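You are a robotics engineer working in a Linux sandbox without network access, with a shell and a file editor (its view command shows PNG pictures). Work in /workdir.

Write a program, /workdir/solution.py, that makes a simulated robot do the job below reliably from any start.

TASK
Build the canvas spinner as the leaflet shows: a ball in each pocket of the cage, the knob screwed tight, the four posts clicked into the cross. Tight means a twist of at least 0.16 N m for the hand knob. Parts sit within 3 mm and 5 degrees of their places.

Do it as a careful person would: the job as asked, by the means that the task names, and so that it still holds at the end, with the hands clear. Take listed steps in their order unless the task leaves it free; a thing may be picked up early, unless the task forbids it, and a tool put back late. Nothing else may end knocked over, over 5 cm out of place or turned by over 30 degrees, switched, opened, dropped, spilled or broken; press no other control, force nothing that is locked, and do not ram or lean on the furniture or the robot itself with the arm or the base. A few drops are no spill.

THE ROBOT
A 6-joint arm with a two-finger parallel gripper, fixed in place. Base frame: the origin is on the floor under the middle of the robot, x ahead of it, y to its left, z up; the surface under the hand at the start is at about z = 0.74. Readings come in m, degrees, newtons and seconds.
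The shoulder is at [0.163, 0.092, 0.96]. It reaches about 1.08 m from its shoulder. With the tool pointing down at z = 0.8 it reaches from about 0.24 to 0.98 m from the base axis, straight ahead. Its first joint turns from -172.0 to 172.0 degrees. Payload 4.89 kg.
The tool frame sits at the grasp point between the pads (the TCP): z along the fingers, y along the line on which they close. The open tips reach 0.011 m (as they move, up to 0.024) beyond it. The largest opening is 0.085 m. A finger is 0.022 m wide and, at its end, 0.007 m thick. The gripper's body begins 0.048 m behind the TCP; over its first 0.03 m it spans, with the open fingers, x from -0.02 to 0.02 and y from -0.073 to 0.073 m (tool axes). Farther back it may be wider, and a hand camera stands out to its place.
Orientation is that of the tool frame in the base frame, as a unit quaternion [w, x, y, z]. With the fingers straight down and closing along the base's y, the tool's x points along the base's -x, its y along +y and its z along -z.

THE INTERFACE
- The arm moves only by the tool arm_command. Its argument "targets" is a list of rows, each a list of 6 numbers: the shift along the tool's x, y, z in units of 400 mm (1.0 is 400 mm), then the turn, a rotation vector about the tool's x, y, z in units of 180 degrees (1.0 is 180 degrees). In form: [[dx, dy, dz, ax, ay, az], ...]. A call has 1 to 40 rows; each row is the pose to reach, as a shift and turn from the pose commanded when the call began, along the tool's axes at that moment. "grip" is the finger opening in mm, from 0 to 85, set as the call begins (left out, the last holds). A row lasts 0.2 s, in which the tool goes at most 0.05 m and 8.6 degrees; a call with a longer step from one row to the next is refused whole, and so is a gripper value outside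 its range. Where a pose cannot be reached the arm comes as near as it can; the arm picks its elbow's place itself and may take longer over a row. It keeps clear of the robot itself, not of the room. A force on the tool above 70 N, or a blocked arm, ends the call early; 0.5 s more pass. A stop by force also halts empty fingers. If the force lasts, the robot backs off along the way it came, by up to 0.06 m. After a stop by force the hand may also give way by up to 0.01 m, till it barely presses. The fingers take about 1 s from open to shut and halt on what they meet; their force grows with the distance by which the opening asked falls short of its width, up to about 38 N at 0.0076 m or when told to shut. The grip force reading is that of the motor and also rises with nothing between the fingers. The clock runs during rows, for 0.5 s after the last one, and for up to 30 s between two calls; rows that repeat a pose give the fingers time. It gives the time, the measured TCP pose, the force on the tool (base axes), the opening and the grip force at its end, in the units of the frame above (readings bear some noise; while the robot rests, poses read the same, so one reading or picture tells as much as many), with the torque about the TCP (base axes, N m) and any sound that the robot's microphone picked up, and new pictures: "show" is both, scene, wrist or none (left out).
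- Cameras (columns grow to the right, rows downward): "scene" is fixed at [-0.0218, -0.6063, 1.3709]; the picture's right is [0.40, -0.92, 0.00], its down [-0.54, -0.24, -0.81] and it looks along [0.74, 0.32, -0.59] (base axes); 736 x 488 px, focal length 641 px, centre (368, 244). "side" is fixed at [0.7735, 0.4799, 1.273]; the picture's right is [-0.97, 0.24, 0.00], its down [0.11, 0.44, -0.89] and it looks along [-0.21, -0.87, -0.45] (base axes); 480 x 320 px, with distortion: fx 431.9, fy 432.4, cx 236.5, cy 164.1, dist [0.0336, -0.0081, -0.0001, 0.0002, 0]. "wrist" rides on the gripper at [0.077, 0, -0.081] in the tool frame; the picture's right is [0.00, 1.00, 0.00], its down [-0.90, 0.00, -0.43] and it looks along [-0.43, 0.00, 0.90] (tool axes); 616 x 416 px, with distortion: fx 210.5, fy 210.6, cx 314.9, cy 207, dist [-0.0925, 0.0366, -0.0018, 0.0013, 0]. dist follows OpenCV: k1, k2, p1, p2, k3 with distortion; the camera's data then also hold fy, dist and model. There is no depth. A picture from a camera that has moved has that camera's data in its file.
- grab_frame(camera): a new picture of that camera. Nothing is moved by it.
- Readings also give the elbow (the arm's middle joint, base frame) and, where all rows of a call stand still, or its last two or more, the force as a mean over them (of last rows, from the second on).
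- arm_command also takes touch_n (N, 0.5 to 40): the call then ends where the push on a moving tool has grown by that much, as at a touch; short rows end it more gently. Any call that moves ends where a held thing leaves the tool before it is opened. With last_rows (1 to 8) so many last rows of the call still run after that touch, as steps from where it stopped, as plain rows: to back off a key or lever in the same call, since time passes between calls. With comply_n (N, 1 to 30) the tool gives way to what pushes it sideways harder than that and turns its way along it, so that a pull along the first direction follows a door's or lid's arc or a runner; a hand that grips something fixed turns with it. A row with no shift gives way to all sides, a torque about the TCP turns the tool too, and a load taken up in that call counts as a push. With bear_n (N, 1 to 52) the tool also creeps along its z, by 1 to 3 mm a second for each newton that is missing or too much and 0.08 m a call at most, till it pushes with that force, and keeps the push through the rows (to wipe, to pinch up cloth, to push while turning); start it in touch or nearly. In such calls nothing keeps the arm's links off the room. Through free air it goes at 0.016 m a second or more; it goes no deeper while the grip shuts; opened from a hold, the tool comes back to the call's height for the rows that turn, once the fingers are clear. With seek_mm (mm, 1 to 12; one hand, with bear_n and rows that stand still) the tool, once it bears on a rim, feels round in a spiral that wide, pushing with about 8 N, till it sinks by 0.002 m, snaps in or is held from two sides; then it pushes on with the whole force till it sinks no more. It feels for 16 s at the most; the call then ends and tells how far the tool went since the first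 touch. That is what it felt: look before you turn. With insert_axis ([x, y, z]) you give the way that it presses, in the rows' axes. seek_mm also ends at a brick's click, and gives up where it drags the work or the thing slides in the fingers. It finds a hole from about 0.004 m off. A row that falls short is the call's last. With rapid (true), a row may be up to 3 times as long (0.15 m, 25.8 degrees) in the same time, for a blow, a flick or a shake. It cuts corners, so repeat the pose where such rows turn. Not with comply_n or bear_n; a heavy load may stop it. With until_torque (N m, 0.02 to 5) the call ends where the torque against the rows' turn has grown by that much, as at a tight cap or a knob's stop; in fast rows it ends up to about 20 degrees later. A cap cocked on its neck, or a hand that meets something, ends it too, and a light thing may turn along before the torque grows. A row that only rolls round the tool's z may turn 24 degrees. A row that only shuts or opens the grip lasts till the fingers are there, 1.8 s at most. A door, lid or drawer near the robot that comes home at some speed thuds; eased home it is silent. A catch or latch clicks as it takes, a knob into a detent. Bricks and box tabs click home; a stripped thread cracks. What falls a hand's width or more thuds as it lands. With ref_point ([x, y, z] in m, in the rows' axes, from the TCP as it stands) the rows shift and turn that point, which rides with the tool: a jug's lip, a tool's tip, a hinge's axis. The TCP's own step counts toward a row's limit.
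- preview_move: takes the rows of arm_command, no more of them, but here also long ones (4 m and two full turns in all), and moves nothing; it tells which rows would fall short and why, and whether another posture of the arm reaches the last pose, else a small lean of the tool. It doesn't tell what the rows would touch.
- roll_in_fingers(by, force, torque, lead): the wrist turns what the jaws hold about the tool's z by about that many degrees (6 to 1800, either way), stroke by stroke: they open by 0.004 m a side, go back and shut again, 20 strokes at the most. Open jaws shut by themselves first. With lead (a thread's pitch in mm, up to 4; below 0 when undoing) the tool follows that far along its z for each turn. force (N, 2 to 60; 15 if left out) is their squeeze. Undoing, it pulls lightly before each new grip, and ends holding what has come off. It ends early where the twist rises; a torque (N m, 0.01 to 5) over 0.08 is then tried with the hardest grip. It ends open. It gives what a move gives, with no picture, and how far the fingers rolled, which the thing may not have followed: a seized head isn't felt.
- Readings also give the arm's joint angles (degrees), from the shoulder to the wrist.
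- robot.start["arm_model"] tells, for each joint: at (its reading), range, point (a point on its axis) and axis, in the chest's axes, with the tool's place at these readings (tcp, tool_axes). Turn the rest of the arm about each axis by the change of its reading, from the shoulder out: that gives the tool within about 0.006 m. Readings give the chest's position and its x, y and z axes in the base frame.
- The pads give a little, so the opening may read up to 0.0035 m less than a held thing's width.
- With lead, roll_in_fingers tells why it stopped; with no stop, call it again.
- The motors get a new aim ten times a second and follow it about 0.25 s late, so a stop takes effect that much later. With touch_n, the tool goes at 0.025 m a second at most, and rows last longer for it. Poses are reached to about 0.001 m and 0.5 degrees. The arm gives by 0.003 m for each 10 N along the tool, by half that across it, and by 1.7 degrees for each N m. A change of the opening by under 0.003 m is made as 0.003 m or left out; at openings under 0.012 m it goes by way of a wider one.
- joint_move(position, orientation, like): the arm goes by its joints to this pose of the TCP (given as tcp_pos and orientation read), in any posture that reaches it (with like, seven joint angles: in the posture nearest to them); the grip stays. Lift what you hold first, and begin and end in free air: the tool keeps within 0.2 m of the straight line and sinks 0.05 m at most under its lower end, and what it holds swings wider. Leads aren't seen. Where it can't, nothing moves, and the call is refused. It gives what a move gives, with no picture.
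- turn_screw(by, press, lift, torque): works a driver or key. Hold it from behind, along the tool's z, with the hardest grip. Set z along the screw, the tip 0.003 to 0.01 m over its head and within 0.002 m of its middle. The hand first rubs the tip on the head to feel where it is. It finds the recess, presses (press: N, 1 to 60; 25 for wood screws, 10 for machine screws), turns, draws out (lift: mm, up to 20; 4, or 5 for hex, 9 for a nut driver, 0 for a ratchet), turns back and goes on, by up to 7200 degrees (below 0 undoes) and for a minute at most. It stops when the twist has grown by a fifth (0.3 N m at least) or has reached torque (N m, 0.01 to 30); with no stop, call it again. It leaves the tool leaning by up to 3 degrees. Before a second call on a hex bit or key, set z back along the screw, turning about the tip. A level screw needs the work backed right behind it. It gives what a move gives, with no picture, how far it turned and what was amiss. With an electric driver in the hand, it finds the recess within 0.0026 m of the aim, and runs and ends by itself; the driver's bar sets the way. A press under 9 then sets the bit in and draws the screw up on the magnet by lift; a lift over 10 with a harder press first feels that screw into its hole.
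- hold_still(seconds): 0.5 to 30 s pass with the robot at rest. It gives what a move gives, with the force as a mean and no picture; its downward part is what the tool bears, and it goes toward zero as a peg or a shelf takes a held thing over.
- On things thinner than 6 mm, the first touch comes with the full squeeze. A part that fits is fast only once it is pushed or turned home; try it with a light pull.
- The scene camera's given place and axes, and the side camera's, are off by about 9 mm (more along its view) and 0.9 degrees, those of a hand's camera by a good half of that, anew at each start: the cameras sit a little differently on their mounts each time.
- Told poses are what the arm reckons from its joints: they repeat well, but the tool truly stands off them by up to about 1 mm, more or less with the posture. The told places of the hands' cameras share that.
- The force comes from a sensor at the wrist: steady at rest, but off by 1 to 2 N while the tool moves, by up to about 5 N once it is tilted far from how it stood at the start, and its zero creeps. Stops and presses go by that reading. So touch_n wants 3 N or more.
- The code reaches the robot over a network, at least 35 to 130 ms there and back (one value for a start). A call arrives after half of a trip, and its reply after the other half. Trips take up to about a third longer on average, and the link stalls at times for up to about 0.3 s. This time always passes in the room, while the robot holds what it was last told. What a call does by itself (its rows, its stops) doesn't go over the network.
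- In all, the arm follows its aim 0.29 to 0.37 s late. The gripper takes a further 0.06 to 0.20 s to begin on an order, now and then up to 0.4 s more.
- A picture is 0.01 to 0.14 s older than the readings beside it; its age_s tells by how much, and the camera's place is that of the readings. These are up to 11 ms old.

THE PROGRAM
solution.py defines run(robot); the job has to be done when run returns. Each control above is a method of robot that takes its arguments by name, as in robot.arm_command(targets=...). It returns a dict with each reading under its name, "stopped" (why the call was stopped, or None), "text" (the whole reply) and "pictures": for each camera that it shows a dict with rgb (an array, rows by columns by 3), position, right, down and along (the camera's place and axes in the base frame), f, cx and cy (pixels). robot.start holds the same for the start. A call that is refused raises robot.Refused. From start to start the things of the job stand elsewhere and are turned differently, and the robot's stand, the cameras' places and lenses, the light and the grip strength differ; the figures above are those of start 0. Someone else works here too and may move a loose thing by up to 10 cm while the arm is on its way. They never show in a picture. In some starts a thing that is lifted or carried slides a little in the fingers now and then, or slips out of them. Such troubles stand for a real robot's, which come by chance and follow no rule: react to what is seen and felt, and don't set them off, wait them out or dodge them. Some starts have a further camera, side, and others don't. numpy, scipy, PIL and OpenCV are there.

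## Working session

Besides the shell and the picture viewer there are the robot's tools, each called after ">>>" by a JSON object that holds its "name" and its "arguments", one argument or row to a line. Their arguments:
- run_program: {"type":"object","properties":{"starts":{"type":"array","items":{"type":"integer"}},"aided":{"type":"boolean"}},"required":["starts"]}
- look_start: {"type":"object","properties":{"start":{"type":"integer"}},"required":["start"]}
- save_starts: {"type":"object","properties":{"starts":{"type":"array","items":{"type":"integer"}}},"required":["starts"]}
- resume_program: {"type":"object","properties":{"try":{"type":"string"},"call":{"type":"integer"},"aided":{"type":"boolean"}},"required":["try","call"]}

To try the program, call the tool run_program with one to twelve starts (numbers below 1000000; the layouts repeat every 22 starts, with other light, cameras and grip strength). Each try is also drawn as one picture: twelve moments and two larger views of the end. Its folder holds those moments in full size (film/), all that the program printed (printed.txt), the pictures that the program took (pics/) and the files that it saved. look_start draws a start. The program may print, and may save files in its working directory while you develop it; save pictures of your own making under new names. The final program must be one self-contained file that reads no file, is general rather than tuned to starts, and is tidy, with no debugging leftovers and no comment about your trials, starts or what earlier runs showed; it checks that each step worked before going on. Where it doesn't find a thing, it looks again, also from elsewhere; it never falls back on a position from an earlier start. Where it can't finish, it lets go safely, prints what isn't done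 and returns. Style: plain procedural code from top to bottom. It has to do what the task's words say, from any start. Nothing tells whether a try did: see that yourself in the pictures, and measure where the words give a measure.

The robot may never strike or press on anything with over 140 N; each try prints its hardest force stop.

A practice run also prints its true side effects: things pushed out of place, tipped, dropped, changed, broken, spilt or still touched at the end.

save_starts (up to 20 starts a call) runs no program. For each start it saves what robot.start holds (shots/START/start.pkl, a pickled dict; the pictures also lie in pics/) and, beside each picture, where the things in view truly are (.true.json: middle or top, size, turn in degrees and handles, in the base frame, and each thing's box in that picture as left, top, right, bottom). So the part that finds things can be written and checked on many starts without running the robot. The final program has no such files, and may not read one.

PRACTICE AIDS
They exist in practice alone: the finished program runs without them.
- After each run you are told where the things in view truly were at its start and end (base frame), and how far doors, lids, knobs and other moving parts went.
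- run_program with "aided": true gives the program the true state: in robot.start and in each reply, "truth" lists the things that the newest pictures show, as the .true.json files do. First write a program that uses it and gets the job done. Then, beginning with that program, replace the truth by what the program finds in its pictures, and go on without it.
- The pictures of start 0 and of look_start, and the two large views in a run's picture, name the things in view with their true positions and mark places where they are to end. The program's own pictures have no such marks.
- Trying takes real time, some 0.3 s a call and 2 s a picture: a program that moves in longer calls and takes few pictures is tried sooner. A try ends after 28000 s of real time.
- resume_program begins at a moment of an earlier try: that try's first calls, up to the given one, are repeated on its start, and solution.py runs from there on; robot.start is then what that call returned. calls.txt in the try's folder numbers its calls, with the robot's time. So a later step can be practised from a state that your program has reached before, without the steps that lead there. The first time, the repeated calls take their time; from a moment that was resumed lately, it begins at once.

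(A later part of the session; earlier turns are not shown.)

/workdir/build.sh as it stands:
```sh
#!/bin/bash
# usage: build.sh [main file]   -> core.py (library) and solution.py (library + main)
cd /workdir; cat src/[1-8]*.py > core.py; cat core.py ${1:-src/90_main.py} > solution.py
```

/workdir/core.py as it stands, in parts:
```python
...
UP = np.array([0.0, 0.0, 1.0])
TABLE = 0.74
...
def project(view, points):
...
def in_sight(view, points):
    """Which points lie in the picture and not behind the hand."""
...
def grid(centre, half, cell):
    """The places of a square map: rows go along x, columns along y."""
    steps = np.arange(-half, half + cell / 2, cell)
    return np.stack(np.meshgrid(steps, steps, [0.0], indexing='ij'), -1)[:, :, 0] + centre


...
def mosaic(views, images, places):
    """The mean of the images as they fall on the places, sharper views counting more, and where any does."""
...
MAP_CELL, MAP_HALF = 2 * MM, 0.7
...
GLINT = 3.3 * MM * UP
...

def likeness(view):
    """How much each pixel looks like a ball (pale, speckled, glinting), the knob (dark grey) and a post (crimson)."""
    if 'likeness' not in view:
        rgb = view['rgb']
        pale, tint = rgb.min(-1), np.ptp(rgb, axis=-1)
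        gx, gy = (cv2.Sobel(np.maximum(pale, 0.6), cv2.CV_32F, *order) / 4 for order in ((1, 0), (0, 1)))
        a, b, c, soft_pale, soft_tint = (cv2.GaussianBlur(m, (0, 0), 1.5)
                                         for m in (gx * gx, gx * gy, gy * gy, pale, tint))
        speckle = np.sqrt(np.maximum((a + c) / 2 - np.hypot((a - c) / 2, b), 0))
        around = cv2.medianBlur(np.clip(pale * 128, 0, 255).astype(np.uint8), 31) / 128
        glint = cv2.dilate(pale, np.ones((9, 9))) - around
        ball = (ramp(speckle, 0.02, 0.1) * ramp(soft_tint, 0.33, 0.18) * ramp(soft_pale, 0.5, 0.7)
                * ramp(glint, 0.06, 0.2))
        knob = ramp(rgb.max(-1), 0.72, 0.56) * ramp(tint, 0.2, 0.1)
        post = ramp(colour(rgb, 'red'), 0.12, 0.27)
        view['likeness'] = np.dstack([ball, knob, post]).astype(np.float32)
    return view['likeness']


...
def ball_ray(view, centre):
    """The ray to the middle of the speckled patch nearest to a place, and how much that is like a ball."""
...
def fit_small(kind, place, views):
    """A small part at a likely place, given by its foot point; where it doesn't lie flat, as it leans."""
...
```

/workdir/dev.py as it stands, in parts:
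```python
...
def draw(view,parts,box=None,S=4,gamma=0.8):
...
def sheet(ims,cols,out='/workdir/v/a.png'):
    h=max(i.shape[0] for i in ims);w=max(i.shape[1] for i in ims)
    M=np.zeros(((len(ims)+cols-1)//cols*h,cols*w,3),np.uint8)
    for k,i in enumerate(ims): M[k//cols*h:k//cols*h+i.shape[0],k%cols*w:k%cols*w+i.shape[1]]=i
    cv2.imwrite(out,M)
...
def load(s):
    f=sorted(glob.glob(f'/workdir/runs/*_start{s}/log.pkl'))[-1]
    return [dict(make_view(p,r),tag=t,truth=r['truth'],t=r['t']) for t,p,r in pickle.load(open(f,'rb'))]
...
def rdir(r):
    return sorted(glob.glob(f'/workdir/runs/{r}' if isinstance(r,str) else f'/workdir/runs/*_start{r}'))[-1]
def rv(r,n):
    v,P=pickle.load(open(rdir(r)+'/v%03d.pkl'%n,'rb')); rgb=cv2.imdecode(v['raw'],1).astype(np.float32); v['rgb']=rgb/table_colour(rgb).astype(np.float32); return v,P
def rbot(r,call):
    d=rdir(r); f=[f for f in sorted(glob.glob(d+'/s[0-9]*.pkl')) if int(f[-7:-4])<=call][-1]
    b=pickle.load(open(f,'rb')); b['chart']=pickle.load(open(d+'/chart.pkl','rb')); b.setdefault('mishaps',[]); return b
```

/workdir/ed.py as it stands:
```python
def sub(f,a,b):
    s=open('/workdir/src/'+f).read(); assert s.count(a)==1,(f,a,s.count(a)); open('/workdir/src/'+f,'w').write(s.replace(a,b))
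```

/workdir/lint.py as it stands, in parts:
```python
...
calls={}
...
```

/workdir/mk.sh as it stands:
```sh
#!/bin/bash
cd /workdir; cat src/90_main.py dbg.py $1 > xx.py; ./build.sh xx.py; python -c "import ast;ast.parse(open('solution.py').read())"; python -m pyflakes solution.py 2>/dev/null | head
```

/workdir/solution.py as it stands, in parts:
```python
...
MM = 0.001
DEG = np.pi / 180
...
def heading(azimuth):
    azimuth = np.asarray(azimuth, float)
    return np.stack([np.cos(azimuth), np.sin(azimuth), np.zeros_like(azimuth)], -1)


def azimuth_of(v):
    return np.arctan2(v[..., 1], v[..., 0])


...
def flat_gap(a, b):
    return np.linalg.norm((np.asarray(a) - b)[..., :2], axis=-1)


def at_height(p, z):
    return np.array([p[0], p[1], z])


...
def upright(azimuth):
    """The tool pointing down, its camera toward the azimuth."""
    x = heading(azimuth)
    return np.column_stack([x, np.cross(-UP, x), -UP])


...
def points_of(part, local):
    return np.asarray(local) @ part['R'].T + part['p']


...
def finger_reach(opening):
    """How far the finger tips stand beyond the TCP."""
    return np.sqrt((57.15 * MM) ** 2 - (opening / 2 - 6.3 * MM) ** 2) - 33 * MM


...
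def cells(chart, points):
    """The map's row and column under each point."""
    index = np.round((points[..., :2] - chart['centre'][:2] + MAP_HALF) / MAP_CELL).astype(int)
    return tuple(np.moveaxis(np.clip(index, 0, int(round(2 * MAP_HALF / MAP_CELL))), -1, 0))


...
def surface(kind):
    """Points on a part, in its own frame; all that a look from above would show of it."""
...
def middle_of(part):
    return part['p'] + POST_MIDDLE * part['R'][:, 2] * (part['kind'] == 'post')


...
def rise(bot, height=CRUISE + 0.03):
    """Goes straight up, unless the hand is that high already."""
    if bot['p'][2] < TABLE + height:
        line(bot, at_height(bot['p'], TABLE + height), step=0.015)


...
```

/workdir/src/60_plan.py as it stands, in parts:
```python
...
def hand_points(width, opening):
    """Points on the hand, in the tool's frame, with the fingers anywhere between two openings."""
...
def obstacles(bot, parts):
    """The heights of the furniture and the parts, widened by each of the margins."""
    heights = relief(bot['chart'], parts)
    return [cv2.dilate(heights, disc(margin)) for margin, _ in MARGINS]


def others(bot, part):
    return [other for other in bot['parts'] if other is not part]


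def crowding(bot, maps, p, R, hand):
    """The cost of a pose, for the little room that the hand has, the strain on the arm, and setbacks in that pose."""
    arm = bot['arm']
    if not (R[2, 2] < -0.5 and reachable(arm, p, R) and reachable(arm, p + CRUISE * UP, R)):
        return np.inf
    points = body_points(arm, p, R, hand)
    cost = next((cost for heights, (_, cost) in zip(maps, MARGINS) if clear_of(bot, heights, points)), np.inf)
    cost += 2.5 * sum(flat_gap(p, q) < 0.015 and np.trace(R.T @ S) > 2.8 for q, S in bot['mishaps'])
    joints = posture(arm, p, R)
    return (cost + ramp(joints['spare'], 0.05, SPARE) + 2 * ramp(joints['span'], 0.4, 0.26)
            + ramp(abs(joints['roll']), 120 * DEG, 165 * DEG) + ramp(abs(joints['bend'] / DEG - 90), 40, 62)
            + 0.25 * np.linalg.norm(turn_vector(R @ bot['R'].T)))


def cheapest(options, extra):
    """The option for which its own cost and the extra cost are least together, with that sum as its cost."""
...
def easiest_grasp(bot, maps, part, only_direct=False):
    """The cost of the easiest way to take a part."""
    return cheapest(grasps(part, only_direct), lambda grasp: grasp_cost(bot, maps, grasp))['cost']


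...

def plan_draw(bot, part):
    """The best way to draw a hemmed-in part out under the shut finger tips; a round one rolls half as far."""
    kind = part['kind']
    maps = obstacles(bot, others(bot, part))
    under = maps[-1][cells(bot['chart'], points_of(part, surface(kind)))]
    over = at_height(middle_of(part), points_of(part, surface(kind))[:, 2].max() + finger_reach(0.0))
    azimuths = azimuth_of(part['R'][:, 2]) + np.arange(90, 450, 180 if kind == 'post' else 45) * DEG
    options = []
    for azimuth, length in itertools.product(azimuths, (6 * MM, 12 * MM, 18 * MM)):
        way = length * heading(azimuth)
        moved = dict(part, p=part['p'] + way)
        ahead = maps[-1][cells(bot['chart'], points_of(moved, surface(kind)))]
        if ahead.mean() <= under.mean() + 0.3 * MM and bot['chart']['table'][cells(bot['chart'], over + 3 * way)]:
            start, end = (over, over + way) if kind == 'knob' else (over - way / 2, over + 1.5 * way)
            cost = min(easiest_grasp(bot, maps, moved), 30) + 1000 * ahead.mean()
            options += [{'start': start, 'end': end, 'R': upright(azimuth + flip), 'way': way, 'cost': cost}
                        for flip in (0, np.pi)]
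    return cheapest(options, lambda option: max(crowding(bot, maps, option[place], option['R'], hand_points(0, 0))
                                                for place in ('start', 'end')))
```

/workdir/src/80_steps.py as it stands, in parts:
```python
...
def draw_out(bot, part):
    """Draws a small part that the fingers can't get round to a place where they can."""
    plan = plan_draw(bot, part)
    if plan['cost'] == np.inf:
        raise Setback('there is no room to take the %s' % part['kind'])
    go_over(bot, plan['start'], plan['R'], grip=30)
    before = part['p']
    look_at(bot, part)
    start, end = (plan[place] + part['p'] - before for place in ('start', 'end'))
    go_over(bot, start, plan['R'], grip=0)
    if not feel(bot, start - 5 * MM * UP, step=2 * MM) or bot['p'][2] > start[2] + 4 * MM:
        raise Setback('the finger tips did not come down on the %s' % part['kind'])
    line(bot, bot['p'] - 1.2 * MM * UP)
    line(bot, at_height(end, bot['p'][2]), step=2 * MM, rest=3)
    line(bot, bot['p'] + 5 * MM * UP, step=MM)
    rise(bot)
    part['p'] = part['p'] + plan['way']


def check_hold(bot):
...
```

View /workdir/v/a.png

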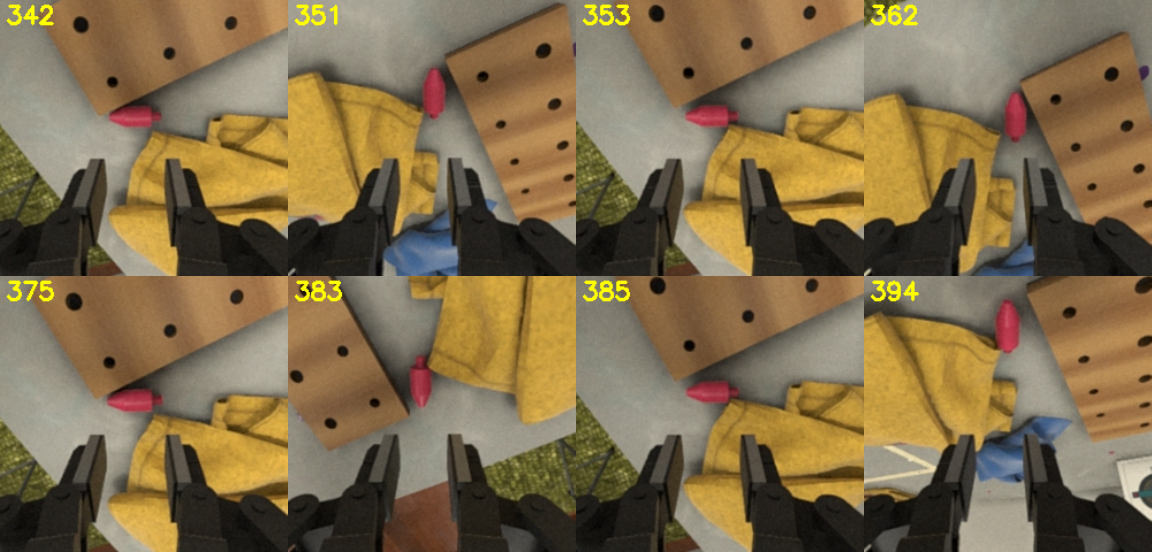

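>>> {"name": "run_program", "arguments": {
  "starts": [348,370,392,331,345],
  "aided": false
}}

```text
start 348: the program ran to its end; ended at 1087 s after 387 calls; force stops 0; side effects: none; picture: runs/027_start348/film.png
truly, at the start (base frame, m): spinner foot middle [0.062, 0.687, 0.778], turned 45.0 degrees; ball cage middle [-0.174, 0.68, 0.748], turned -111.0 degrees; spinner cross middle [-0.023, 0.503, 0.752], turned 90.0 degrees; steel ball middle [0.221, 0.718, 0.749], turned -78.0 degrees; steel ball middle [-0.011, 0.765, 0.749], turned -99.0 degrees; steel ball middle [0.066, 0.793, 0.749], turned 58.0 degrees; steel ball middle [0.147, 0.588, 0.749], turned -37.0 degrees; steel ball middle [0.037, 0.933, 0.749], turned -10.0 degrees; hand knob middle [-0.022, 0.846, 0.747], turned 179.0 degrees; canvas post middle [0.308, 0.795, 0.749], turned -70.0 degrees; canvas post middle [0.188, 0.64, 0.749], turned 16.0 degrees; canvas post middle [0.065, 0.85, 0.749], turned -91.0 degrees; canvas post middle [0.289, 0.704, 0.749], turned -108.0 degrees; date stamp middle [-0.375, 0.474, 0.948], turned 45.0 degrees; label card middle [-0.283, 0.311, 0.911], turned 45.0 degrees; top sink unit drawer middle [-0.406, 0.338, 0.788], slid to 0.0 (shut 0.0, open 0.475)
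truly, at the end (base frame, m): spinner foot middle [0.062, 0.687, 0.778], turned 45.0 degrees; ball cage middle [0.062, 0.688, 0.77], turned -117.0 degrees; spinner cross middle [0.062, 0.687, 0.793], turned -163.0 degrees; steel ball middle [0.091, 0.717, 0.771], turned -78.0 degrees; steel ball middle [0.098, 0.67, 0.771], turned -110.0 degrees; steel ball middle [0.044, 0.723, 0.771], turned 56.0 degrees; steel ball middle [0.023, 0.68, 0.771], turned -28.0 degrees; steel ball middle [0.057, 0.648, 0.771], turned -33.0 degrees; hand knob middle [0.062, 0.687, 0.813], turned -173.0 degrees; canvas post middle [0.145, 0.712, 0.808], turned -84.0 degrees; canvas post middle [-0.02, 0.662, 0.808], turned 142.0 degrees; canvas post middle [0.037, 0.769, 0.808], turned 26.0 degrees; canvas post middle [0.087, 0.605, 0.808], turned -9.0 degrees; parts board middle [0.196, 0.822, 0.746], turned 45.0 degrees; spinner leaflet middle [-0.181, 0.93, 0.873], turned 45.0 degrees; yellow t-shirt middle [0.385, 0.904, 0.762], its own corners (two of the hem, then the upper outer ends) [[0.366, 0.852, 0.743], [0.384, 0.911, 0.742], [0.452, 0.884, 0.741], [0.273, 0.955, 0.741]], the middle of its top edge [0.392, 0.961, 0.742], 22% lying open
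truly, parts that move: top sink unit drawer slides from 0 (shut) to 475 (open) mm: 0 at the start, 0 to 0 on the way, 0 at the end
Setback: the post is not where it was seen
The spinner is built.

start 370: the program ran to its end; ended at 979 s after 371 calls; force stops 0; side effects: none; picture: runs/027_start370/film.png
truly, at the start (base frame, m): spinner foot middle [0.062, 0.687, 0.778], turned 45.0 degrees; ball cage middle [-0.174, 0.68, 0.748], turned -111.0 degrees; spinner cross middle [-0.023, 0.503, 0.752], turned 90.0 degrees; steel ball middle [0.221, 0.718, 0.749], turned -78.0 degrees; steel ball middle [-0.01, 0.765, 0.749], turned -99.0 degrees; steel ball middle [0.066, 0.793, 0.749], turned 58.0 degrees; steel ball middle [0.147, 0.588, 0.749], turned -37.0 degrees; steel ball middle [0.037, 0.933, 0.749], turned -11.0 degrees; hand knob middle [-0.022, 0.846, 0.747], turned 179.0 degrees; canvas post middle [0.308, 0.795, 0.749], turned -70.0 degrees; canvas post middle [0.189, 0.64, 0.749], turned 16.0 degrees; canvas post middle [0.065, 0.85, 0.749], turned -91.0 degrees; canvas post middle [0.289, 0.704, 0.749], turned -108.0 degrees; label card middle [-0.283, 0.311, 0.911], turned 45.0 degrees; date stamp middle [-0.375, 0.474, 0.948], turned 45.0 degrees; top sink unit drawer middle [-0.406, 0.338, 0.788], slid to 0.0 (shut 0.0, open 0.475)
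truly, at the end (base frame, m): spinner foot middle [0.062, 0.687, 0.778], turned 45.0 degrees; ball cage middle [0.062, 0.687, 0.77], turned -132.0 degrees; spinner cross middle [0.062, 0.688, 0.793], turned 104.0 degrees; steel ball middle [0.098, 0.707, 0.771], turned -94.0 degrees; steel ball middle [0.091, 0.66, 0.771], turned -67.0 degrees; steel ball middle [0.055, 0.728, 0.771], turned 54.0 degrees; steel ball middle [0.022, 0.692, 0.771], turned -43.0 degrees; steel ball middle [0.046, 0.652, 0.771], turned -49.0 degrees; hand knob middle [0.062, 0.687, 0.813], turned -172.0 degrees; canvas post middle [0.146, 0.709, 0.808], turned -67.0 degrees; canvas post middle [0.084, 0.604, 0.808], turned 5.0 degrees; canvas post middle [0.041, 0.771, 0.808], turned 4.0 degrees; canvas post middle [-0.021, 0.666, 0.808], turned 140.0 degrees; parts board middle [0.197, 0.822, 0.746], turned 45.0 degrees; spinner leaflet middle [-0.181, 0.93, 0.873], turned 45.0 degrees; yellow t-shirt middle [0.385, 0.904, 0.762], its own corners (two of the hem, then the upper outer ends) [[0.366, 0.852, 0.743], [0.384, 0.911, 0.742], [0.452, 0.883, 0.741], [0.273, 0.955, 0.741]], the middle of its top edge [0.393, 0.961, 0.742], 22% lying open
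truly, parts that move: top sink unit drawer slides from 0 (shut) to 475 (open) mm: 0 at the start, 0 to 0 on the way, 0 at the end
Setback: no loose ball is seen
Setback: no loose ball is seen
Setback: no loose ball is seen
The spinner is built.

start 392: the program ran to its end; ended at 1417 s after 518 calls; force stops 0; side effects: none; picture: runs/027_start392/film.png
truly, at the start (base frame, m): spinner foot middle [0.062, 0.687, 0.778], turned 45.0 degrees; ball cage middle [-0.174, 0.68, 0.748], turned -111.0 degrees; spinner cross middle [-0.023, 0.503, 0.752], turned 90.0 degrees; steel ball middle [0.221, 0.718, 0.749], turned -78.0 degrees; steel ball middle [-0.01, 0.765, 0.749], turned -99.0 degrees; steel ball middle [0.066, 0.793, 0.749], turned 58.0 degrees; steel ball middle [0.147, 0.588, 0.749], turned -37.0 degrees; steel ball middle [0.037, 0.933, 0.749], turned -11.0 degrees; hand knob middle [-0.022, 0.846, 0.747], turned 179.0 degrees; canvas post middle [0.308, 0.795, 0.749], turned -70.0 degrees; canvas post middle [0.189, 0.64, 0.749], turned 16.0 degrees; canvas post middle [0.065, 0.85, 0.749], turned -91.0 degrees; canvas post middle [0.289, 0.704, 0.749], turned -108.0 degrees; label card middle [-0.283, 0.311, 0.911], turned 45.0 degrees; date stamp middle [-0.375, 0.474, 0.948], turned 45.0 degrees
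truly, at the end (base frame, m): spinner foot middle [0.062, 0.687, 0.778], turned 45.0 degrees; ball cage middle [0.062, 0.687, 0.77], turned -117.0 degrees; spinner cross middle [0.062, 0.687, 0.793], turned 105.0 degrees; steel ball middle [0.024, 0.681, 0.771], turned -114.0 degrees; steel ball middle [0.098, 0.669, 0.771], turned -111.0 degrees; steel ball middle [0.044, 0.723, 0.771], turned 70.0 degrees; steel ball middle [0.092, 0.716, 0.771], turned -67.0 degrees; steel ball middle [0.056, 0.648, 0.771], turned -34.0 degrees; hand knob middle [0.062, 0.687, 0.813], turned 176.0 degrees; canvas post middle [0.312, 0.796, 0.749], turned 20.0 degrees; canvas post middle [-0.021, 0.665, 0.808], turned 145.0 degrees; canvas post middle [0.04, 0.77, 0.808], turned 6.0 degrees; canvas post middle [0.084, 0.603, 0.808], turned -10.0 degrees; yellow t-shirt middle [0.385, 0.904, 0.762], its own corners (two of the hem, then the upper outer ends) [[0.366, 0.852, 0.743], [0.384, 0.911, 0.742], [0.452, 0.883, 0.741], [0.273, 0.955, 0.741]], the middle of its top edge [0.393, 0.961, 0.742], 22% lying open; parts board middle [0.197, 0.822, 0.746], turned 45.0 degrees; blue cloth middle [0.228, 1.03, 0.757], its own corners [[0.202, 1.04, 0.741], [0.249, 1.146, 0.763], [0.183, 1.014, 0.767], [0.189, 0.914, 0.742]], 31% lying open
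Not done: post

start 331: the program ran to its end; ended at 1056 s after 381 calls; force stops 0; side effects: none; picture: runs/027_start331/film.png
truly, at the start (base frame, m): spinner foot middle [0.052, 0.794, 0.778], turned -40.0 degrees; ball cage middle [-0.126, 0.686, 0.748], turned 71.0 degrees; spinner cross middle [0.006, 0.509, 0.752], turned 144.0 degrees; steel ball middle [0.117, 0.906, 0.762], turned -48.0 degrees; steel ball middle [0.158, 0.709, 0.749], turned 105.0 degrees; steel ball middle [0.24, 0.693, 0.749], turned 35.0 degrees; steel ball middle [0.202, 0.65, 0.749], turned -27.0 degrees; steel ball middle [0.39, 0.759, 0.749], turned 9.0 degrees; hand knob middle [0.165, 0.621, 0.747], turned 6.0 degrees; canvas post middle [0.329, 0.72, 0.749], turned -79.0 degrees; canvas post middle [-0.004, 0.909, 0.749], turned 171.0 degrees; canvas post middle [0.089, 0.977, 0.749], turned -87.0 degrees; canvas post middle [0.425, 0.806, 0.749], turned 143.0 degrees
truly, at the end (base frame, m): spinner foot middle [0.052, 0.794, 0.778], turned -40.0 degrees; ball cage middle [0.051, 0.795, 0.77], turned 69.0 degrees; spinner cross middle [0.051, 0.794, 0.793], turned 150.0 degrees; steel ball middle [0.026, 0.762, 0.771], turned -85.0 degrees; steel ball middle [0.074, 0.761, 0.771], turned 64.0 degrees; steel ball middle [0.014, 0.809, 0.771], turned 15.0 degrees; steel ball middle [0.09, 0.805, 0.771], turned -12.0 degrees; steel ball middle [0.053, 0.835, 0.771], turned -24.0 degrees; hand knob middle [0.052, 0.794, 0.813], turned -38.0 degrees; canvas post middle [0.008, 0.719, 0.808], turned 166.0 degrees; canvas post middle [0.094, 0.868, 0.808], turned -23.0 degrees; canvas post middle [-0.023, 0.837, 0.808], turned -157.0 degrees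; canvas post middle [0.126, 0.751, 0.808], turned 8.0 degrees; parts board middle [0.218, 0.853, 0.746], turned 50.0 degrees; spinner leaflet middle [-0.145, 0.966, 0.873], turned 45.0 degrees; blue cloth middle [0.263, 1.065, 0.757], its own corners [[0.238, 1.076, 0.741], [0.284, 1.181, 0.763], [0.218, 1.049, 0.767], [0.224, 0.95, 0.742]], 31% lying open
truly, parts that move: top sink unit drawer slides from 0 (shut) to 475 (open) mm: 0 at the start, 0 to 0 on the way, 0 at the end
Setback: the cross has moved
Setback: the finger tips did not come down on the post
The spinner is built.

start 345: the program ran to its end; ended at 932 s after 333 calls; force stops 0; side effects: none; picture: runs/027_start345/film.png
truly, at the start (base frame, m): spinner foot middle [0.523, 0.375, 0.778], turned 2.0 degrees; ball cage middle [0.35, 0.549, 0.748], turned 79.0 degrees; spinner cross middle [0.34, 0.322, 0.752], turned 45.0 degrees; steel ball middle [0.657, 0.476, 0.749], turned 89.0 degrees; steel ball middle [0.67, 0.214, 0.749], turned -103.0 degrees; steel ball middle [0.54, 0.498, 0.749], turned -131.0 degrees; steel ball middle [0.53, 0.579, 0.749], turned 41.0 degrees; steel ball middle [0.468, 0.587, 0.749], turned 147.0 degrees; hand knob middle [0.66, 0.433, 0.747], turned 63.0 degrees; canvas post middle [0.749, 0.594, 0.749], turned 146.0 degrees; canvas post middle [0.805, 0.241, 0.749], turned -59.0 degrees; canvas post middle [0.561, 0.265, 0.749], turned -164.0 degrees; canvas post middle [0.635, 0.546, 0.749], turned -74.0 degrees; parts board middle [0.72, 0.392, 0.746], turned 0.0 degrees; spinner leaflet middle [0.578, 0.734, 0.873], turned 0.0 degrees
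truly, at the end (base frame, m): spinner foot middle [0.523, 0.375, 0.778], turned 2.0 degrees; ball cage middle [0.522, 0.374, 0.77], turned 72.0 degrees; spinner cross middle [0.523, 0.375, 0.793], turned 61.0 degrees; steel ball middle [0.484, 0.386, 0.771], turned 72.0 degrees; steel ball middle [0.561, 0.388, 0.771], turned -143.0 degrees; steel ball middle [0.523, 0.415, 0.771], turned -160.0 degrees; steel ball middle [0.499, 0.342, 0.771], turned 6.0 degrees; steel ball middle [0.546, 0.343, 0.771], turned 140.0 degrees; hand knob middle [0.523, 0.375, 0.813], turned 63.0 degrees; canvas post middle [0.598, 0.333, 0.808], turned -38.0 degrees; canvas post middle [0.448, 0.417, 0.808], turned 83.0 degrees; canvas post middle [0.565, 0.45, 0.808], turned -23.0 degrees; canvas post middle [0.481, 0.3, 0.808], turned -44.0 degrees; parts board middle [0.72, 0.392, 0.746], turned 0.0 degrees; spinner leaflet middle [0.578, 0.734, 0.873], turned 0.0 degrees; yellow t-shirt middle [0.912, 0.317, 0.762], its own corners (two of the hem, then the upper outer ends) [[0.861, 0.293, 0.743], [0.916, 0.323, 0.742], [0.944, 0.255, 0.741], [0.868, 0.432, 0.741]], the middle of its top edge [0.957, 0.352, 0.742], 22% lying open
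The spinner is built.
```

```bash
cd /workdir && cmp solution.py final_candidate_1.py; python - <<'E'
import cv2,glob,json,numpy as np
from dev import sheet
F=sorted(glob.glob('/workdir/runs/027_start392/pics/*_wrist.json'))
L=[(f.split('/')[-1][:3],np.round(json.load(open(f))['position'],3).tolist()) for f in F]
print(L[-32:])
ims=[]
for n,_ in L[-28:][:12]:
    a=cv2.imread(f'/workdir/runs/027_start392/pics/{n}_wrist.png')[100:310,205:425]; cv2.putText(a,n,(5,20),0,.7,(0,255,255),2); ims.append(a)
sheet(ims,6)
E
```

```text
[('314', [-0.064, 0.689, 0.944]), ('318', [-0.065, 0.69, 0.926]), ('332', [0.093, 0.668, 0.992]), ('335', [0.23, 0.769, 0.945]), ('343', [0.347, 0.721, 0.944]), ('345', [0.247, 0.776, 0.944]), ('354', [0.241, 0.775, 0.944]), ('362', [0.23, 0.77, 0.944]), ('371', [0.242, 0.773, 0.944]), ('379', [0.231, 0.77, 0.944]), ('388', [0.242, 0.775, 0.944]), ('396', [0.227, 0.769, 0.945]), ('404', [0.248, 0.777, 0.944]), ('413', [0.235, 0.772, 0.944]), ('421', [0.247, 0.776, 0.944]), ('430', [0.235, 0.773, 0.944]), ('438', [0.247, 0.776, 0.944]), ('446', [0.235, 0.77, 0.944]), ('455', [0.247, 0.777, 0.944]), ('463', [0.234, 0.773, 0.944]), ('471', [0.247, 0.776, 0.944]), ('480', [0.24, 0.773, 0.943]), ('488', [0.23, 0.769, 0.944]), ('496', [0.243, 0.773, 0.944]), ('505', [0.231, 0.769, 0.944]), ('513', [0.242, 0.772, 0.943]), ('521', [0.23, 0.77, 0.944]), ('530', [0.242, 0.772, 0.944]), ('538', [0.228, 0.768, 0.944]), ('546', [0.249, 0.774, 0.943]), ('555', [0.241, 0.773, 0.944]), ('563', [0.232, 0.769, 0.944])]
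```

View /workdir/v/a.png

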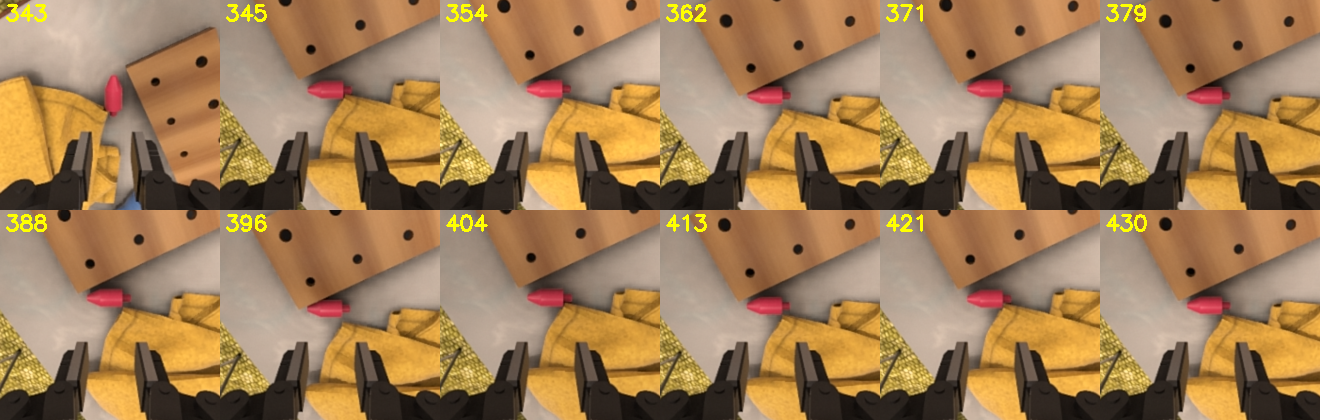

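```bash
cd /workdir && python - <<'E'
from ed import sub
s=open('src/60_plan.py').read()
a=s.index('def plan_draw')
s=s[:a]+'''def plan_draw(bot, part):
    """The best way to draw a hemmed-in part out under the shut finger tips.

    A part that slides goes as far as they do. A ball, or a post drawn sideways, rolls half as far.
    """
    kind = part['kind']
    maps = obstacles(bot, others(bot, part))
    under = maps[-1][cells(bot['chart'], points_of(part, surface(kind)))]
    over = at_height(middle_of(part), points_of(part, surface(kind))[:, 2].max() + finger_reach(0.0))
    options = []
    for side in range(0, 360, 90 if kind == 'post' else 45):
        azimuth = azimuth_of(part['R'][:, 2]) + side * DEG
        rolls = kind == 'ball' or (kind == 'post' and side % 180 > 0)
        for length in (6, 12, 18) if rolls else (6, 12, 18, 28, 40):
            way = length * MM * heading(azimuth)
            moved = dict(part, p=part['p'] + way)
            ahead = maps[-1][cells(bot['chart'], points_of(moved, surface(kind)))]
            beyond = over + way + 0.03 * heading(azimuth)
            if ahead.mean() > under.mean() + 0.3 * MM or not bot['chart']['table'][cells(bot['chart'], beyond)]:
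                break
            start, end = (over - way / 2, over + 1.5 * way) if rolls else (over, over + way)
            cost = min(easiest_grasp(bot, maps, moved), 30) + 1000 * ahead.mean()
            options += [{'start': start, 'end': end, 'R': upright(azimuth + spin * DEG), 'way': way, 'cost': cost}
                        for spin in range(0, 360, 180 if rolls else 90)]
    return cheapest(options, lambda option: max(crowding(bot, maps, option[place], option['R'], hand_points(0, 0))
                                                for place in ('start', 'end')))
'''
open('src/60_plan.py','w').write(s)
sub('80_steps.py',"""    rise(bot)
    part['p'] = part['p'] + plan['way']
""","""    rise(bot)
    part['p'] = part['p'] + plan['way']
    bot['tried'].append((start, plan['R']))
""")
for f in ('60_plan.py','90_main.py'):
    s=open('src/'+f).read(); open('src/'+f,'w').write(s.replace("'mishaps'","'tried'").replace("and setbacks in that pose","and earlier tries of it"))
sub('../dev.py',"b.setdefault('mishaps',[])","b.setdefault('tried',[])")
E
./build.sh; python lint.py; grep -n "mishap\|'tried'" solution.py | cut -c1-140; grep -n "drawn\|PLAN post\|SETBACK" runs/018_start238/log.txt | cut -c1-140; python - <<'E'
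from dev import *
import time
d=rdir('018_start238'); F=sorted(glob.glob(d+'/s[0-9]*.pkl')); calls=[int(f[-7:-4]) for f in F]
for c in calls[-6:]:
    b=rbot('018_start238',c); b['reply']={'opening':.03}
    P=[p for p in b['parts'] if p['kind']=='post' and not p['home'] and flat_gap(middle_of(p),[.308,.795,0])<.03]
    if P and not b['held']:
        t=time.time(); o=plan_draw(b,P[0]); print(c,middle_of(P[0]),'axis',P[0]['R'][:,2].round(2),'way',o.get('way'),'cost %.1f'%o['cost'],'%.1fs'%(time.time()-t))
E
```

```text
unused top ['run']
long []
1004:    cost += 2.5 * sum(flat_gap(p, q) < 0.015 and np.trace(R.T @ S) > 2.8 for q, S in bot['tried'])
1520:    bot['tried'].append((start, plan['R']))
1802:            bot['tried'].append((bot['p'], bot['R']))
1827:           'parts': [], 'held': None, 'sounds': [], 'false': [np.zeros(3)], 'tried': []}
74: 180  550.0 1060 PLAN post [0.2916 0.7031 0.749 ] cost 2.9 aside w18 tilt 0
77: 192  585.2 1108 PLAN post [0.0655 0.8524 0.749 ] cost 4.9 aside w18 tilt 0
80: 204  620.7 1157 PLAN post [0.076  0.5214 0.749 ] cost 1.3  w18 tilt 32
92: 234  674.7 1276 PLAN post [-0.102   0.6794  0.749 ] cost 1.1  w18 tilt 32
104: 264  728.8 1398 PLAN post [0.1883 0.6425 0.749 ] cost 1.2  w18 tilt 32
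117: 302  809.1 1576   ! drawn post m0.77/88 e[6.5 1.8 0. ] t90 [0.4, 0.2, -0.1]
119: 310  830.1 1628   ! drawn post m0.86/88 e[5.9 2.5 0. ] t90 [-0.2, -0.3, -0.4]
120: 310  830.1 1629 PLAN post [0.3181 0.8009 0.749 ] cost 11.5 aside w18 tilt 0
124: 320  858.6 1703   ! drawn post m0.95/88 e[5.7 2.  0. ] t90 [0.1, 0.4, -1.0]
125: 320  858.6 1704 PLAN post [0.3219 0.8024 0.749 ] cost 11.6 aside w18 tilt 32
127: 324  873.4 1738 SETBACK in pick_up the fingers met something over the post view 83 [0.3189, 0.7968, 0.7708] 0.0248
132: 342  932.2 1839   ! drawn post m0.85/87 e[6.1 2.9 0. ] t90 [0.0, 0.1, -0.4]
133: 342  932.2 1839 PLAN post [0.3141 0.7971 0.749 ] cost 11.6 aside w44 tilt 0
136: 354  964.9 1938 PLAN post [0.21   0.6514 0.749 ] cost 0.7  w18 tilt 32
310 [0.3181 0.8009 0.749 ] axis [ 0.33 -0.94 -0.  ] way [ 0.0133 -0.0377  0.    ] cost 2.8 2.4s
312 [0.3161 0.8004 0.749 ] axis [ 0.34 -0.94  0.  ] way [ 0.0135 -0.0376  0.    ] cost 3.2 2.1s
320 [0.3219 0.8024 0.749 ] axis [ 0.33 -0.94 -0.  ] way [ 0.0132 -0.0377  0.    ] cost 1.5 1.6s
334 [0.3086 0.795  0.749 ] axis [ 0.39 -0.92  0.  ] way [-0.0156  0.0368  0.    ] cost 4.5 1.8s
342 [0.3141 0.7971 0.749 ] axis [ 0.4  -0.92 -0.  ] way [ 0.0111 -0.0257  0.    ] cost 3.0 2.3s
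```

```bash
cd /workdir && ./mk.sh 2>&1 | grep -v pyflakes; grep -c "def hook" solution.py
```

```text
1
```

>>> {"name": "run_program", "arguments": {
  "starts": [392,370,331],
  "aided": true
}}

```text
start 392: the program ran to its end; ended at 966 s after 358 calls; force stops 0; side effects: none; picture: runs/028_start392/film.png
truly, at the start (base frame, m): spinner foot middle [0.062, 0.687, 0.778], turned 45.0 degrees; ball cage middle [-0.174, 0.68, 0.748], turned -111.0 degrees; spinner cross middle [-0.023, 0.503, 0.752], turned 90.0 degrees; steel ball middle [0.221, 0.718, 0.749], turned -78.0 degrees; steel ball middle [-0.01, 0.765, 0.749], turned -99.0 degrees; steel ball middle [0.066, 0.793, 0.749], turned 58.0 degrees; steel ball middle [0.147, 0.588, 0.749], turned -37.0 degrees; steel ball middle [0.037, 0.933, 0.749], turned -11.0 degrees; hand knob middle [-0.022, 0.846, 0.747], turned 179.0 degrees; canvas post middle [0.308, 0.795, 0.749], turned -70.0 degrees; canvas post middle [0.189, 0.64, 0.749], turned 16.0 degrees; canvas post middle [0.065, 0.85, 0.749], turned -91.0 degrees; canvas post middle [0.289, 0.704, 0.749], turned -108.0 degrees; label card middle [-0.283, 0.311, 0.911], turned 45.0 degrees; date stamp middle [-0.375, 0.474, 0.948], turned 45.0 degrees
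truly, at the end (base frame, m): spinner foot middle [0.062, 0.687, 0.778], turned 45.0 degrees; ball cage middle [0.062, 0.687, 0.77], turned -132.0 degrees; spinner cross middle [0.063, 0.687, 0.793], turned 105.0 degrees; steel ball middle [0.023, 0.691, 0.771], turned -129.0 degrees; steel ball middle [0.093, 0.661, 0.771], turned -111.0 degrees; steel ball middle [0.054, 0.727, 0.771], turned 54.0 degrees; steel ball middle [0.098, 0.708, 0.771], turned -67.0 degrees; steel ball middle [0.045, 0.651, 0.771], turned -35.0 degrees; hand knob middle [0.062, 0.687, 0.813], turned -174.0 degrees; canvas post middle [0.146, 0.709, 0.808], turned 8.0 degrees; canvas post middle [-0.021, 0.665, 0.808], turned 66.0 degrees; canvas post middle [0.084, 0.604, 0.808], turned 24.0 degrees; canvas post middle [0.041, 0.77, 0.808], turned 6.0 degrees; parts board middle [0.197, 0.822, 0.746], turned 45.0 degrees; spinner leaflet middle [-0.181, 0.93, 0.873], turned 45.0 degrees; yellow t-shirt middle [0.385, 0.904, 0.762], its own corners (two of the hem, then the upper outer ends) [[0.366, 0.852, 0.743], [0.384, 0.911, 0.742], [0.452, 0.883, 0.741], [0.273, 0.954, 0.741]], the middle of its top edge [0.393, 0.961, 0.742], 22% lying open
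Setback: the post has moved
The spinner is built.

start 370: the program ran to its end; ended at 1023 s after 391 calls; force stops 0; side effects: none; picture: runs/028_start370/film.png
truly, at the start (base frame, m): spinner foot middle [0.062, 0.687, 0.778], turned 45.0 degrees; ball cage middle [-0.174, 0.68, 0.748], turned -111.0 degrees; spinner cross middle [-0.023, 0.503, 0.752], turned 90.0 degrees; steel ball middle [0.221, 0.718, 0.749], turned -78.0 degrees; steel ball middle [-0.01, 0.765, 0.749], turned -99.0 degrees; steel ball middle [0.066, 0.793, 0.749], turned 58.0 degrees; steel ball middle [0.147, 0.588, 0.749], turned -37.0 degrees; steel ball middle [0.037, 0.933, 0.749], turned -11.0 degrees; hand knob middle [-0.022, 0.846, 0.747], turned 179.0 degrees; canvas post middle [0.308, 0.795, 0.749], turned -70.0 degrees; canvas post middle [0.189, 0.64, 0.749], turned 16.0 degrees; canvas post middle [0.065, 0.85, 0.749], turned -91.0 degrees; canvas post middle [0.289, 0.704, 0.749], turned -108.0 degrees; label card middle [-0.283, 0.311, 0.911], turned 45.0 degrees; date stamp middle [-0.375, 0.474, 0.948], turned 45.0 degrees; top sink unit drawer middle [-0.406, 0.338, 0.788], slid to 0.0 (shut 0.0, open 0.475)
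truly, at the end (base frame, m): spinner foot middle [0.062, 0.687, 0.778], turned 45.0 degrees; ball cage middle [0.062, 0.687, 0.77], turned -132.0 degrees; spinner cross middle [0.062, 0.687, 0.793], turned 119.0 degrees; steel ball middle [0.045, 0.651, 0.771], turned -58.0 degrees; steel ball middle [0.022, 0.692, 0.771], turned -91.0 degrees; steel ball middle [0.091, 0.661, 0.771], turned 90.0 degrees; steel ball middle [0.098, 0.707, 0.771], turned -7.0 degrees; steel ball middle [0.054, 0.727, 0.771], turned -13.0 degrees; hand knob middle [0.062, 0.687, 0.813], turned -172.0 degrees; canvas post middle [0.137, 0.728, 0.808], turned 22.0 degrees; canvas post middle [-0.014, 0.646, 0.808], turned 140.0 degrees; canvas post middle [0.021, 0.762, 0.808], turned 23.0 degrees; canvas post middle [0.103, 0.611, 0.808], turned 5.0 degrees; parts board middle [0.197, 0.822, 0.746], turned 45.0 degrees; spinner leaflet middle [-0.181, 0.93, 0.873], turned 45.0 degrees; yellow t-shirt middle [0.385, 0.904, 0.762], its own corners (two of the hem, then the upper outer ends) [[0.366, 0.852, 0.743], [0.384, 0.911, 0.742], [0.452, 0.883, 0.741], [0.273, 0.954, 0.741]], the middle of its top edge [0.393, 0.961, 0.742], 22% lying open
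truly, parts that move: top sink unit drawer slides from 0 (shut) to 475 (open) mm: 0 at the start, 0 to 0 on the way, 0 at the end
Setback: no loose ball is seen
Setback: no loose ball is seen
Setback: no loose ball is seen
Setback: the post is not where it was seen
The spinner is built.

start 331: the program ran to its end; ended at 943 s after 351 calls; force stops 0; side effects: none; picture: runs/028_start331/film.png
truly, at the start (base frame, m): spinner foot middle [0.052, 0.794, 0.778], turned -40.0 degrees; ball cage middle [-0.126, 0.686, 0.748], turned 71.0 degrees; spinner cross middle [0.006, 0.509, 0.752], turned 144.0 degrees; steel ball middle [0.117, 0.906, 0.762], turned -48.0 degrees; steel ball middle [0.158, 0.709, 0.749], turned 105.0 degrees; steel ball middle [0.24, 0.693, 0.749], turned 35.0 degrees; steel ball middle [0.202, 0.65, 0.749], turned -27.0 degrees; steel ball middle [0.39, 0.759, 0.749], turned 9.0 degrees; hand knob middle [0.165, 0.621, 0.747], turned 6.0 degrees; canvas post middle [0.329, 0.72, 0.749], turned -79.0 degrees; canvas post middle [-0.004, 0.909, 0.749], turned 171.0 degrees; canvas post middle [0.089, 0.977, 0.749], turned -87.0 degrees; canvas post middle [0.425, 0.806, 0.749], turned 143.0 degrees
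truly, at the end (base frame, m): spinner foot middle [0.052, 0.794, 0.778], turned -40.0 degrees; ball cage middle [0.051, 0.794, 0.77], turned 69.0 degrees; spinner cross middle [0.052, 0.794, 0.793], turned 150.0 degrees; steel ball middle [0.026, 0.763, 0.771], turned -86.0 degrees; steel ball middle [0.09, 0.804, 0.771], turned 120.0 degrees; steel ball middle [0.015, 0.809, 0.771], turned 15.0 degrees; steel ball middle [0.054, 0.835, 0.771], turned -15.0 degrees; steel ball middle [0.074, 0.76, 0.771], turned -33.0 degrees; hand knob middle [0.052, 0.794, 0.813], turned 7.0 degrees; canvas post middle [0.127, 0.751, 0.808], turned -1.0 degrees; canvas post middle [0.009, 0.719, 0.808], turned -70.0 degrees; canvas post middle [0.094, 0.868, 0.808], turned -6.0 degrees; canvas post middle [-0.023, 0.836, 0.808], turned -173.0 degrees; parts board middle [0.218, 0.853, 0.746], turned 50.0 degrees; spinner leaflet middle [-0.145, 0.966, 0.873], turned 45.0 degrees; blue cloth middle [0.263, 1.065, 0.757], its own corners [[0.238, 1.076, 0.741], [0.284, 1.181, 0.763], [0.218, 1.049, 0.767], [0.224, 0.95, 0.742]], 31% lying open
truly, parts that move: top sink unit drawer slides from 0 (shut) to 475 (open) mm: 0 at the start, 0 to 0 on the way, 0 at the end
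The spinner is built.
```

```bash
cd /workdir; for s in 392 370 331; do echo "== $s"; grep -A2 "drawn" runs/028_start$s/log.txt | cut -c1-130; grep "SETBACK" runs/028_start$s/log.txt | cut -c1-130; done; grep "stock" runs/028_start370/log.txt | cut -c1-190 | head -5; grep "PLAN ball" runs/028_start370/log.txt | cut -c1-80
```

```text
== 392
 314  871.0 2246   ! drawn post m0.78/83 e[-8.9 26.3  0. ] t90 [-0.6, 0.0, 0.3]
 314  871.0 2247 PLAN post [0.2983 0.8237 0.749 ] cost 7.7 aside w44 tilt 0
 316  876.3 2256  near v86 post m0.92/88 e[-0.4 -0.5  0. ] t90
 266  752.1 1927 SETBACK in pick_up the post has moved view 74 [0.191, 0.6296, 0.7683] 0.0324
== 370
 326  873.0 2270   ! drawn post m0.80/88 e[-9.1 26.2  0. ] t90 [-0.3, 0.2, -0.5]
 326  873.0 2271 PLAN post [0.2981 0.8236 0.749 ] cost 6.2 aside w44 tilt 0
 328  876.0 2277  near v92 post m0.81/89 e[-0.7  0.   0. ] t90
--
 336  903.4 2340   ! drawn post m0.74/84 e[-14.3  38.1   0. ] t90 [-0.3, 0.4, -0.6]
 336  903.4 2341 PLAN post [0.2909 0.8415 0.749 ] cost 3.1 aside w18 tilt 0
 338  906.2 2348 SETBACK in look_at the post is not where it was seen view 94 [0.291, 0.8415, 0.8636] 0.0247
 122  259.1  477 SETBACK in fetch no loose ball is seen view 41 [0.0787, 0.7234, 0.9095] 0.0281
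 131  278.8  515 SETBACK in fetch no loose ball is seen view 45 [0.1283, 0.7308, 0.9798] 0.0851
 140  304.2  562 SETBACK in fetch no loose ball is seen view 49 [0.017, 0.7531, 0.9804] 0.0851
 338  906.2 2348 SETBACK in look_at the post is not where it was seen view 94 [0.291, 0.8415, 0.8636] 0.0247
== 331
  32   60.0  103 stock v16 foH0.93 bo0.81 ca0.86 cr0.87 ba0.91 kn0.89 ba0.89 ba0.87 po0.78 po0.78 po0.68 ba0.64 po0.53 foot [0.0617 0.6865 0.74  ]
 131  278.8  515 stock v45 foH0.93 caH0.73 baH0.00 baH0.00 baH0.00 baH0.00 bo0.87 cr0.87 kn0.90 po0.78 po0.70 po0.63 po0.54 foot [0.0617 0.6864 0.74  ]
 140  304.2  562 stock v49 foH0.93 caH0.73 baH0.00 baH0.00 baH0.00 baH0.00 bo0.83 cr0.86 kn0.90 po0.78 po0.73 po0.63 po0.51 foot [0.0618 0.6862 0.74  ]
 149  330.9  613 stock v53 foH0.93 caH0.73 baH0.00 baH0.00 baH0.00 baH0.00 bo0.83 cr0.88 ba0.89 kn0.87 po0.75 po0.72 po0.68 po0.67 foot [0.061 0.686 0.74 ]
 348  926.2 2391 stock v98 foH0.93 caH0.73 baH0.00 baH0.00 baH0.00 baH0.00 baH0.00 crH0.87 knH0.00 poH0.00 poH0.00 poH0.00 bo0.86 po0.59 foot [0.0617 0.6864 0.74  ]
  50  104.0  192 PLAN ball [-0.0106  0.7645  0.7495] cost 0.3  w19 tilt 0
  68  141.6  262 PLAN ball [0.0365 0.9307 0.7495] cost 1.7  w19 tilt 10
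  86  181.3  331 PLAN ball [0.0656 0.7918 0.7495] cost 0.2  w19 tilt 0
 104  218.8  403 PLAN ball [0.221  0.7173 0.7495] cost 4.7  w19 tilt 0
 149  330.9  613 PLAN ball [0.1471 0.5868 0.7495] cost 0.4  w19 tilt 0
```

```bash
cd /workdir && python - <<'E'
from dev import *
r='028_start370'; b=rbot(r,131); c=np.array([.147,.588,.7495])
print('table',b['chart']['table'][cells(b['chart'],c)],'fixed',b['chart']['fixed'][cells(b['chart'],c)])
ims=[]
for ns in ((42,43,44,45),(50,51,52,53)):
    V=[rv(r,n)[0] for n in ns]
    for v in V:
        v.pop('likeness',None); px=project(v,c); ok=bool(in_sight(v,c))
        print(v['n'],ok,px.round(),'d %.2f'%np.linalg.norm(c-v['eye']),'like %.2f'%ball_ray(v,c+GLINT)[1] if ok else '')
        x,y=np.clip(px,0,[615,415]).astype(int); ims.append(draw(v,[],(x-30,y-30,x+30,y+30),S=3))
    places=grid(at_height(c,TABLE),.05,MAP_CELL); im,seen=mosaic(V,[likeness(v) for v in V],places+9*MM*UP)
    sc=np.subtract(*(cv2.GaussianBlur(im[...,0],(0,0),s/MAP_CELL) for s in (3.5*MM,.012))); print(' peak %.2f'%sc[20:31,20:31].max(),'fit %.2f'%fit_small('ball',at_height(c,TABLE),V)['match'])
sheet(ims,4)
E
```

```text
table True fixed 0.0
42 True [323. 269.] d 0.42 like 0.00
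43 True [238. 220.] d 0.38 like 0.41
44 True [302. 127.] d 0.31 like 0.25
45 True [394. 200.] d 0.36 like 0.00
 peak 0.13 fit 0.19
50 True [229. 231.] d 0.39 like 0.92
51 True [286. 111.] d 0.31 like 0.96
52 True [410. 186.] d 0.36 like 0.95
53 True [335. 278.] d 0.44 like 0.62
 peak 0.61 fit 0.89
```

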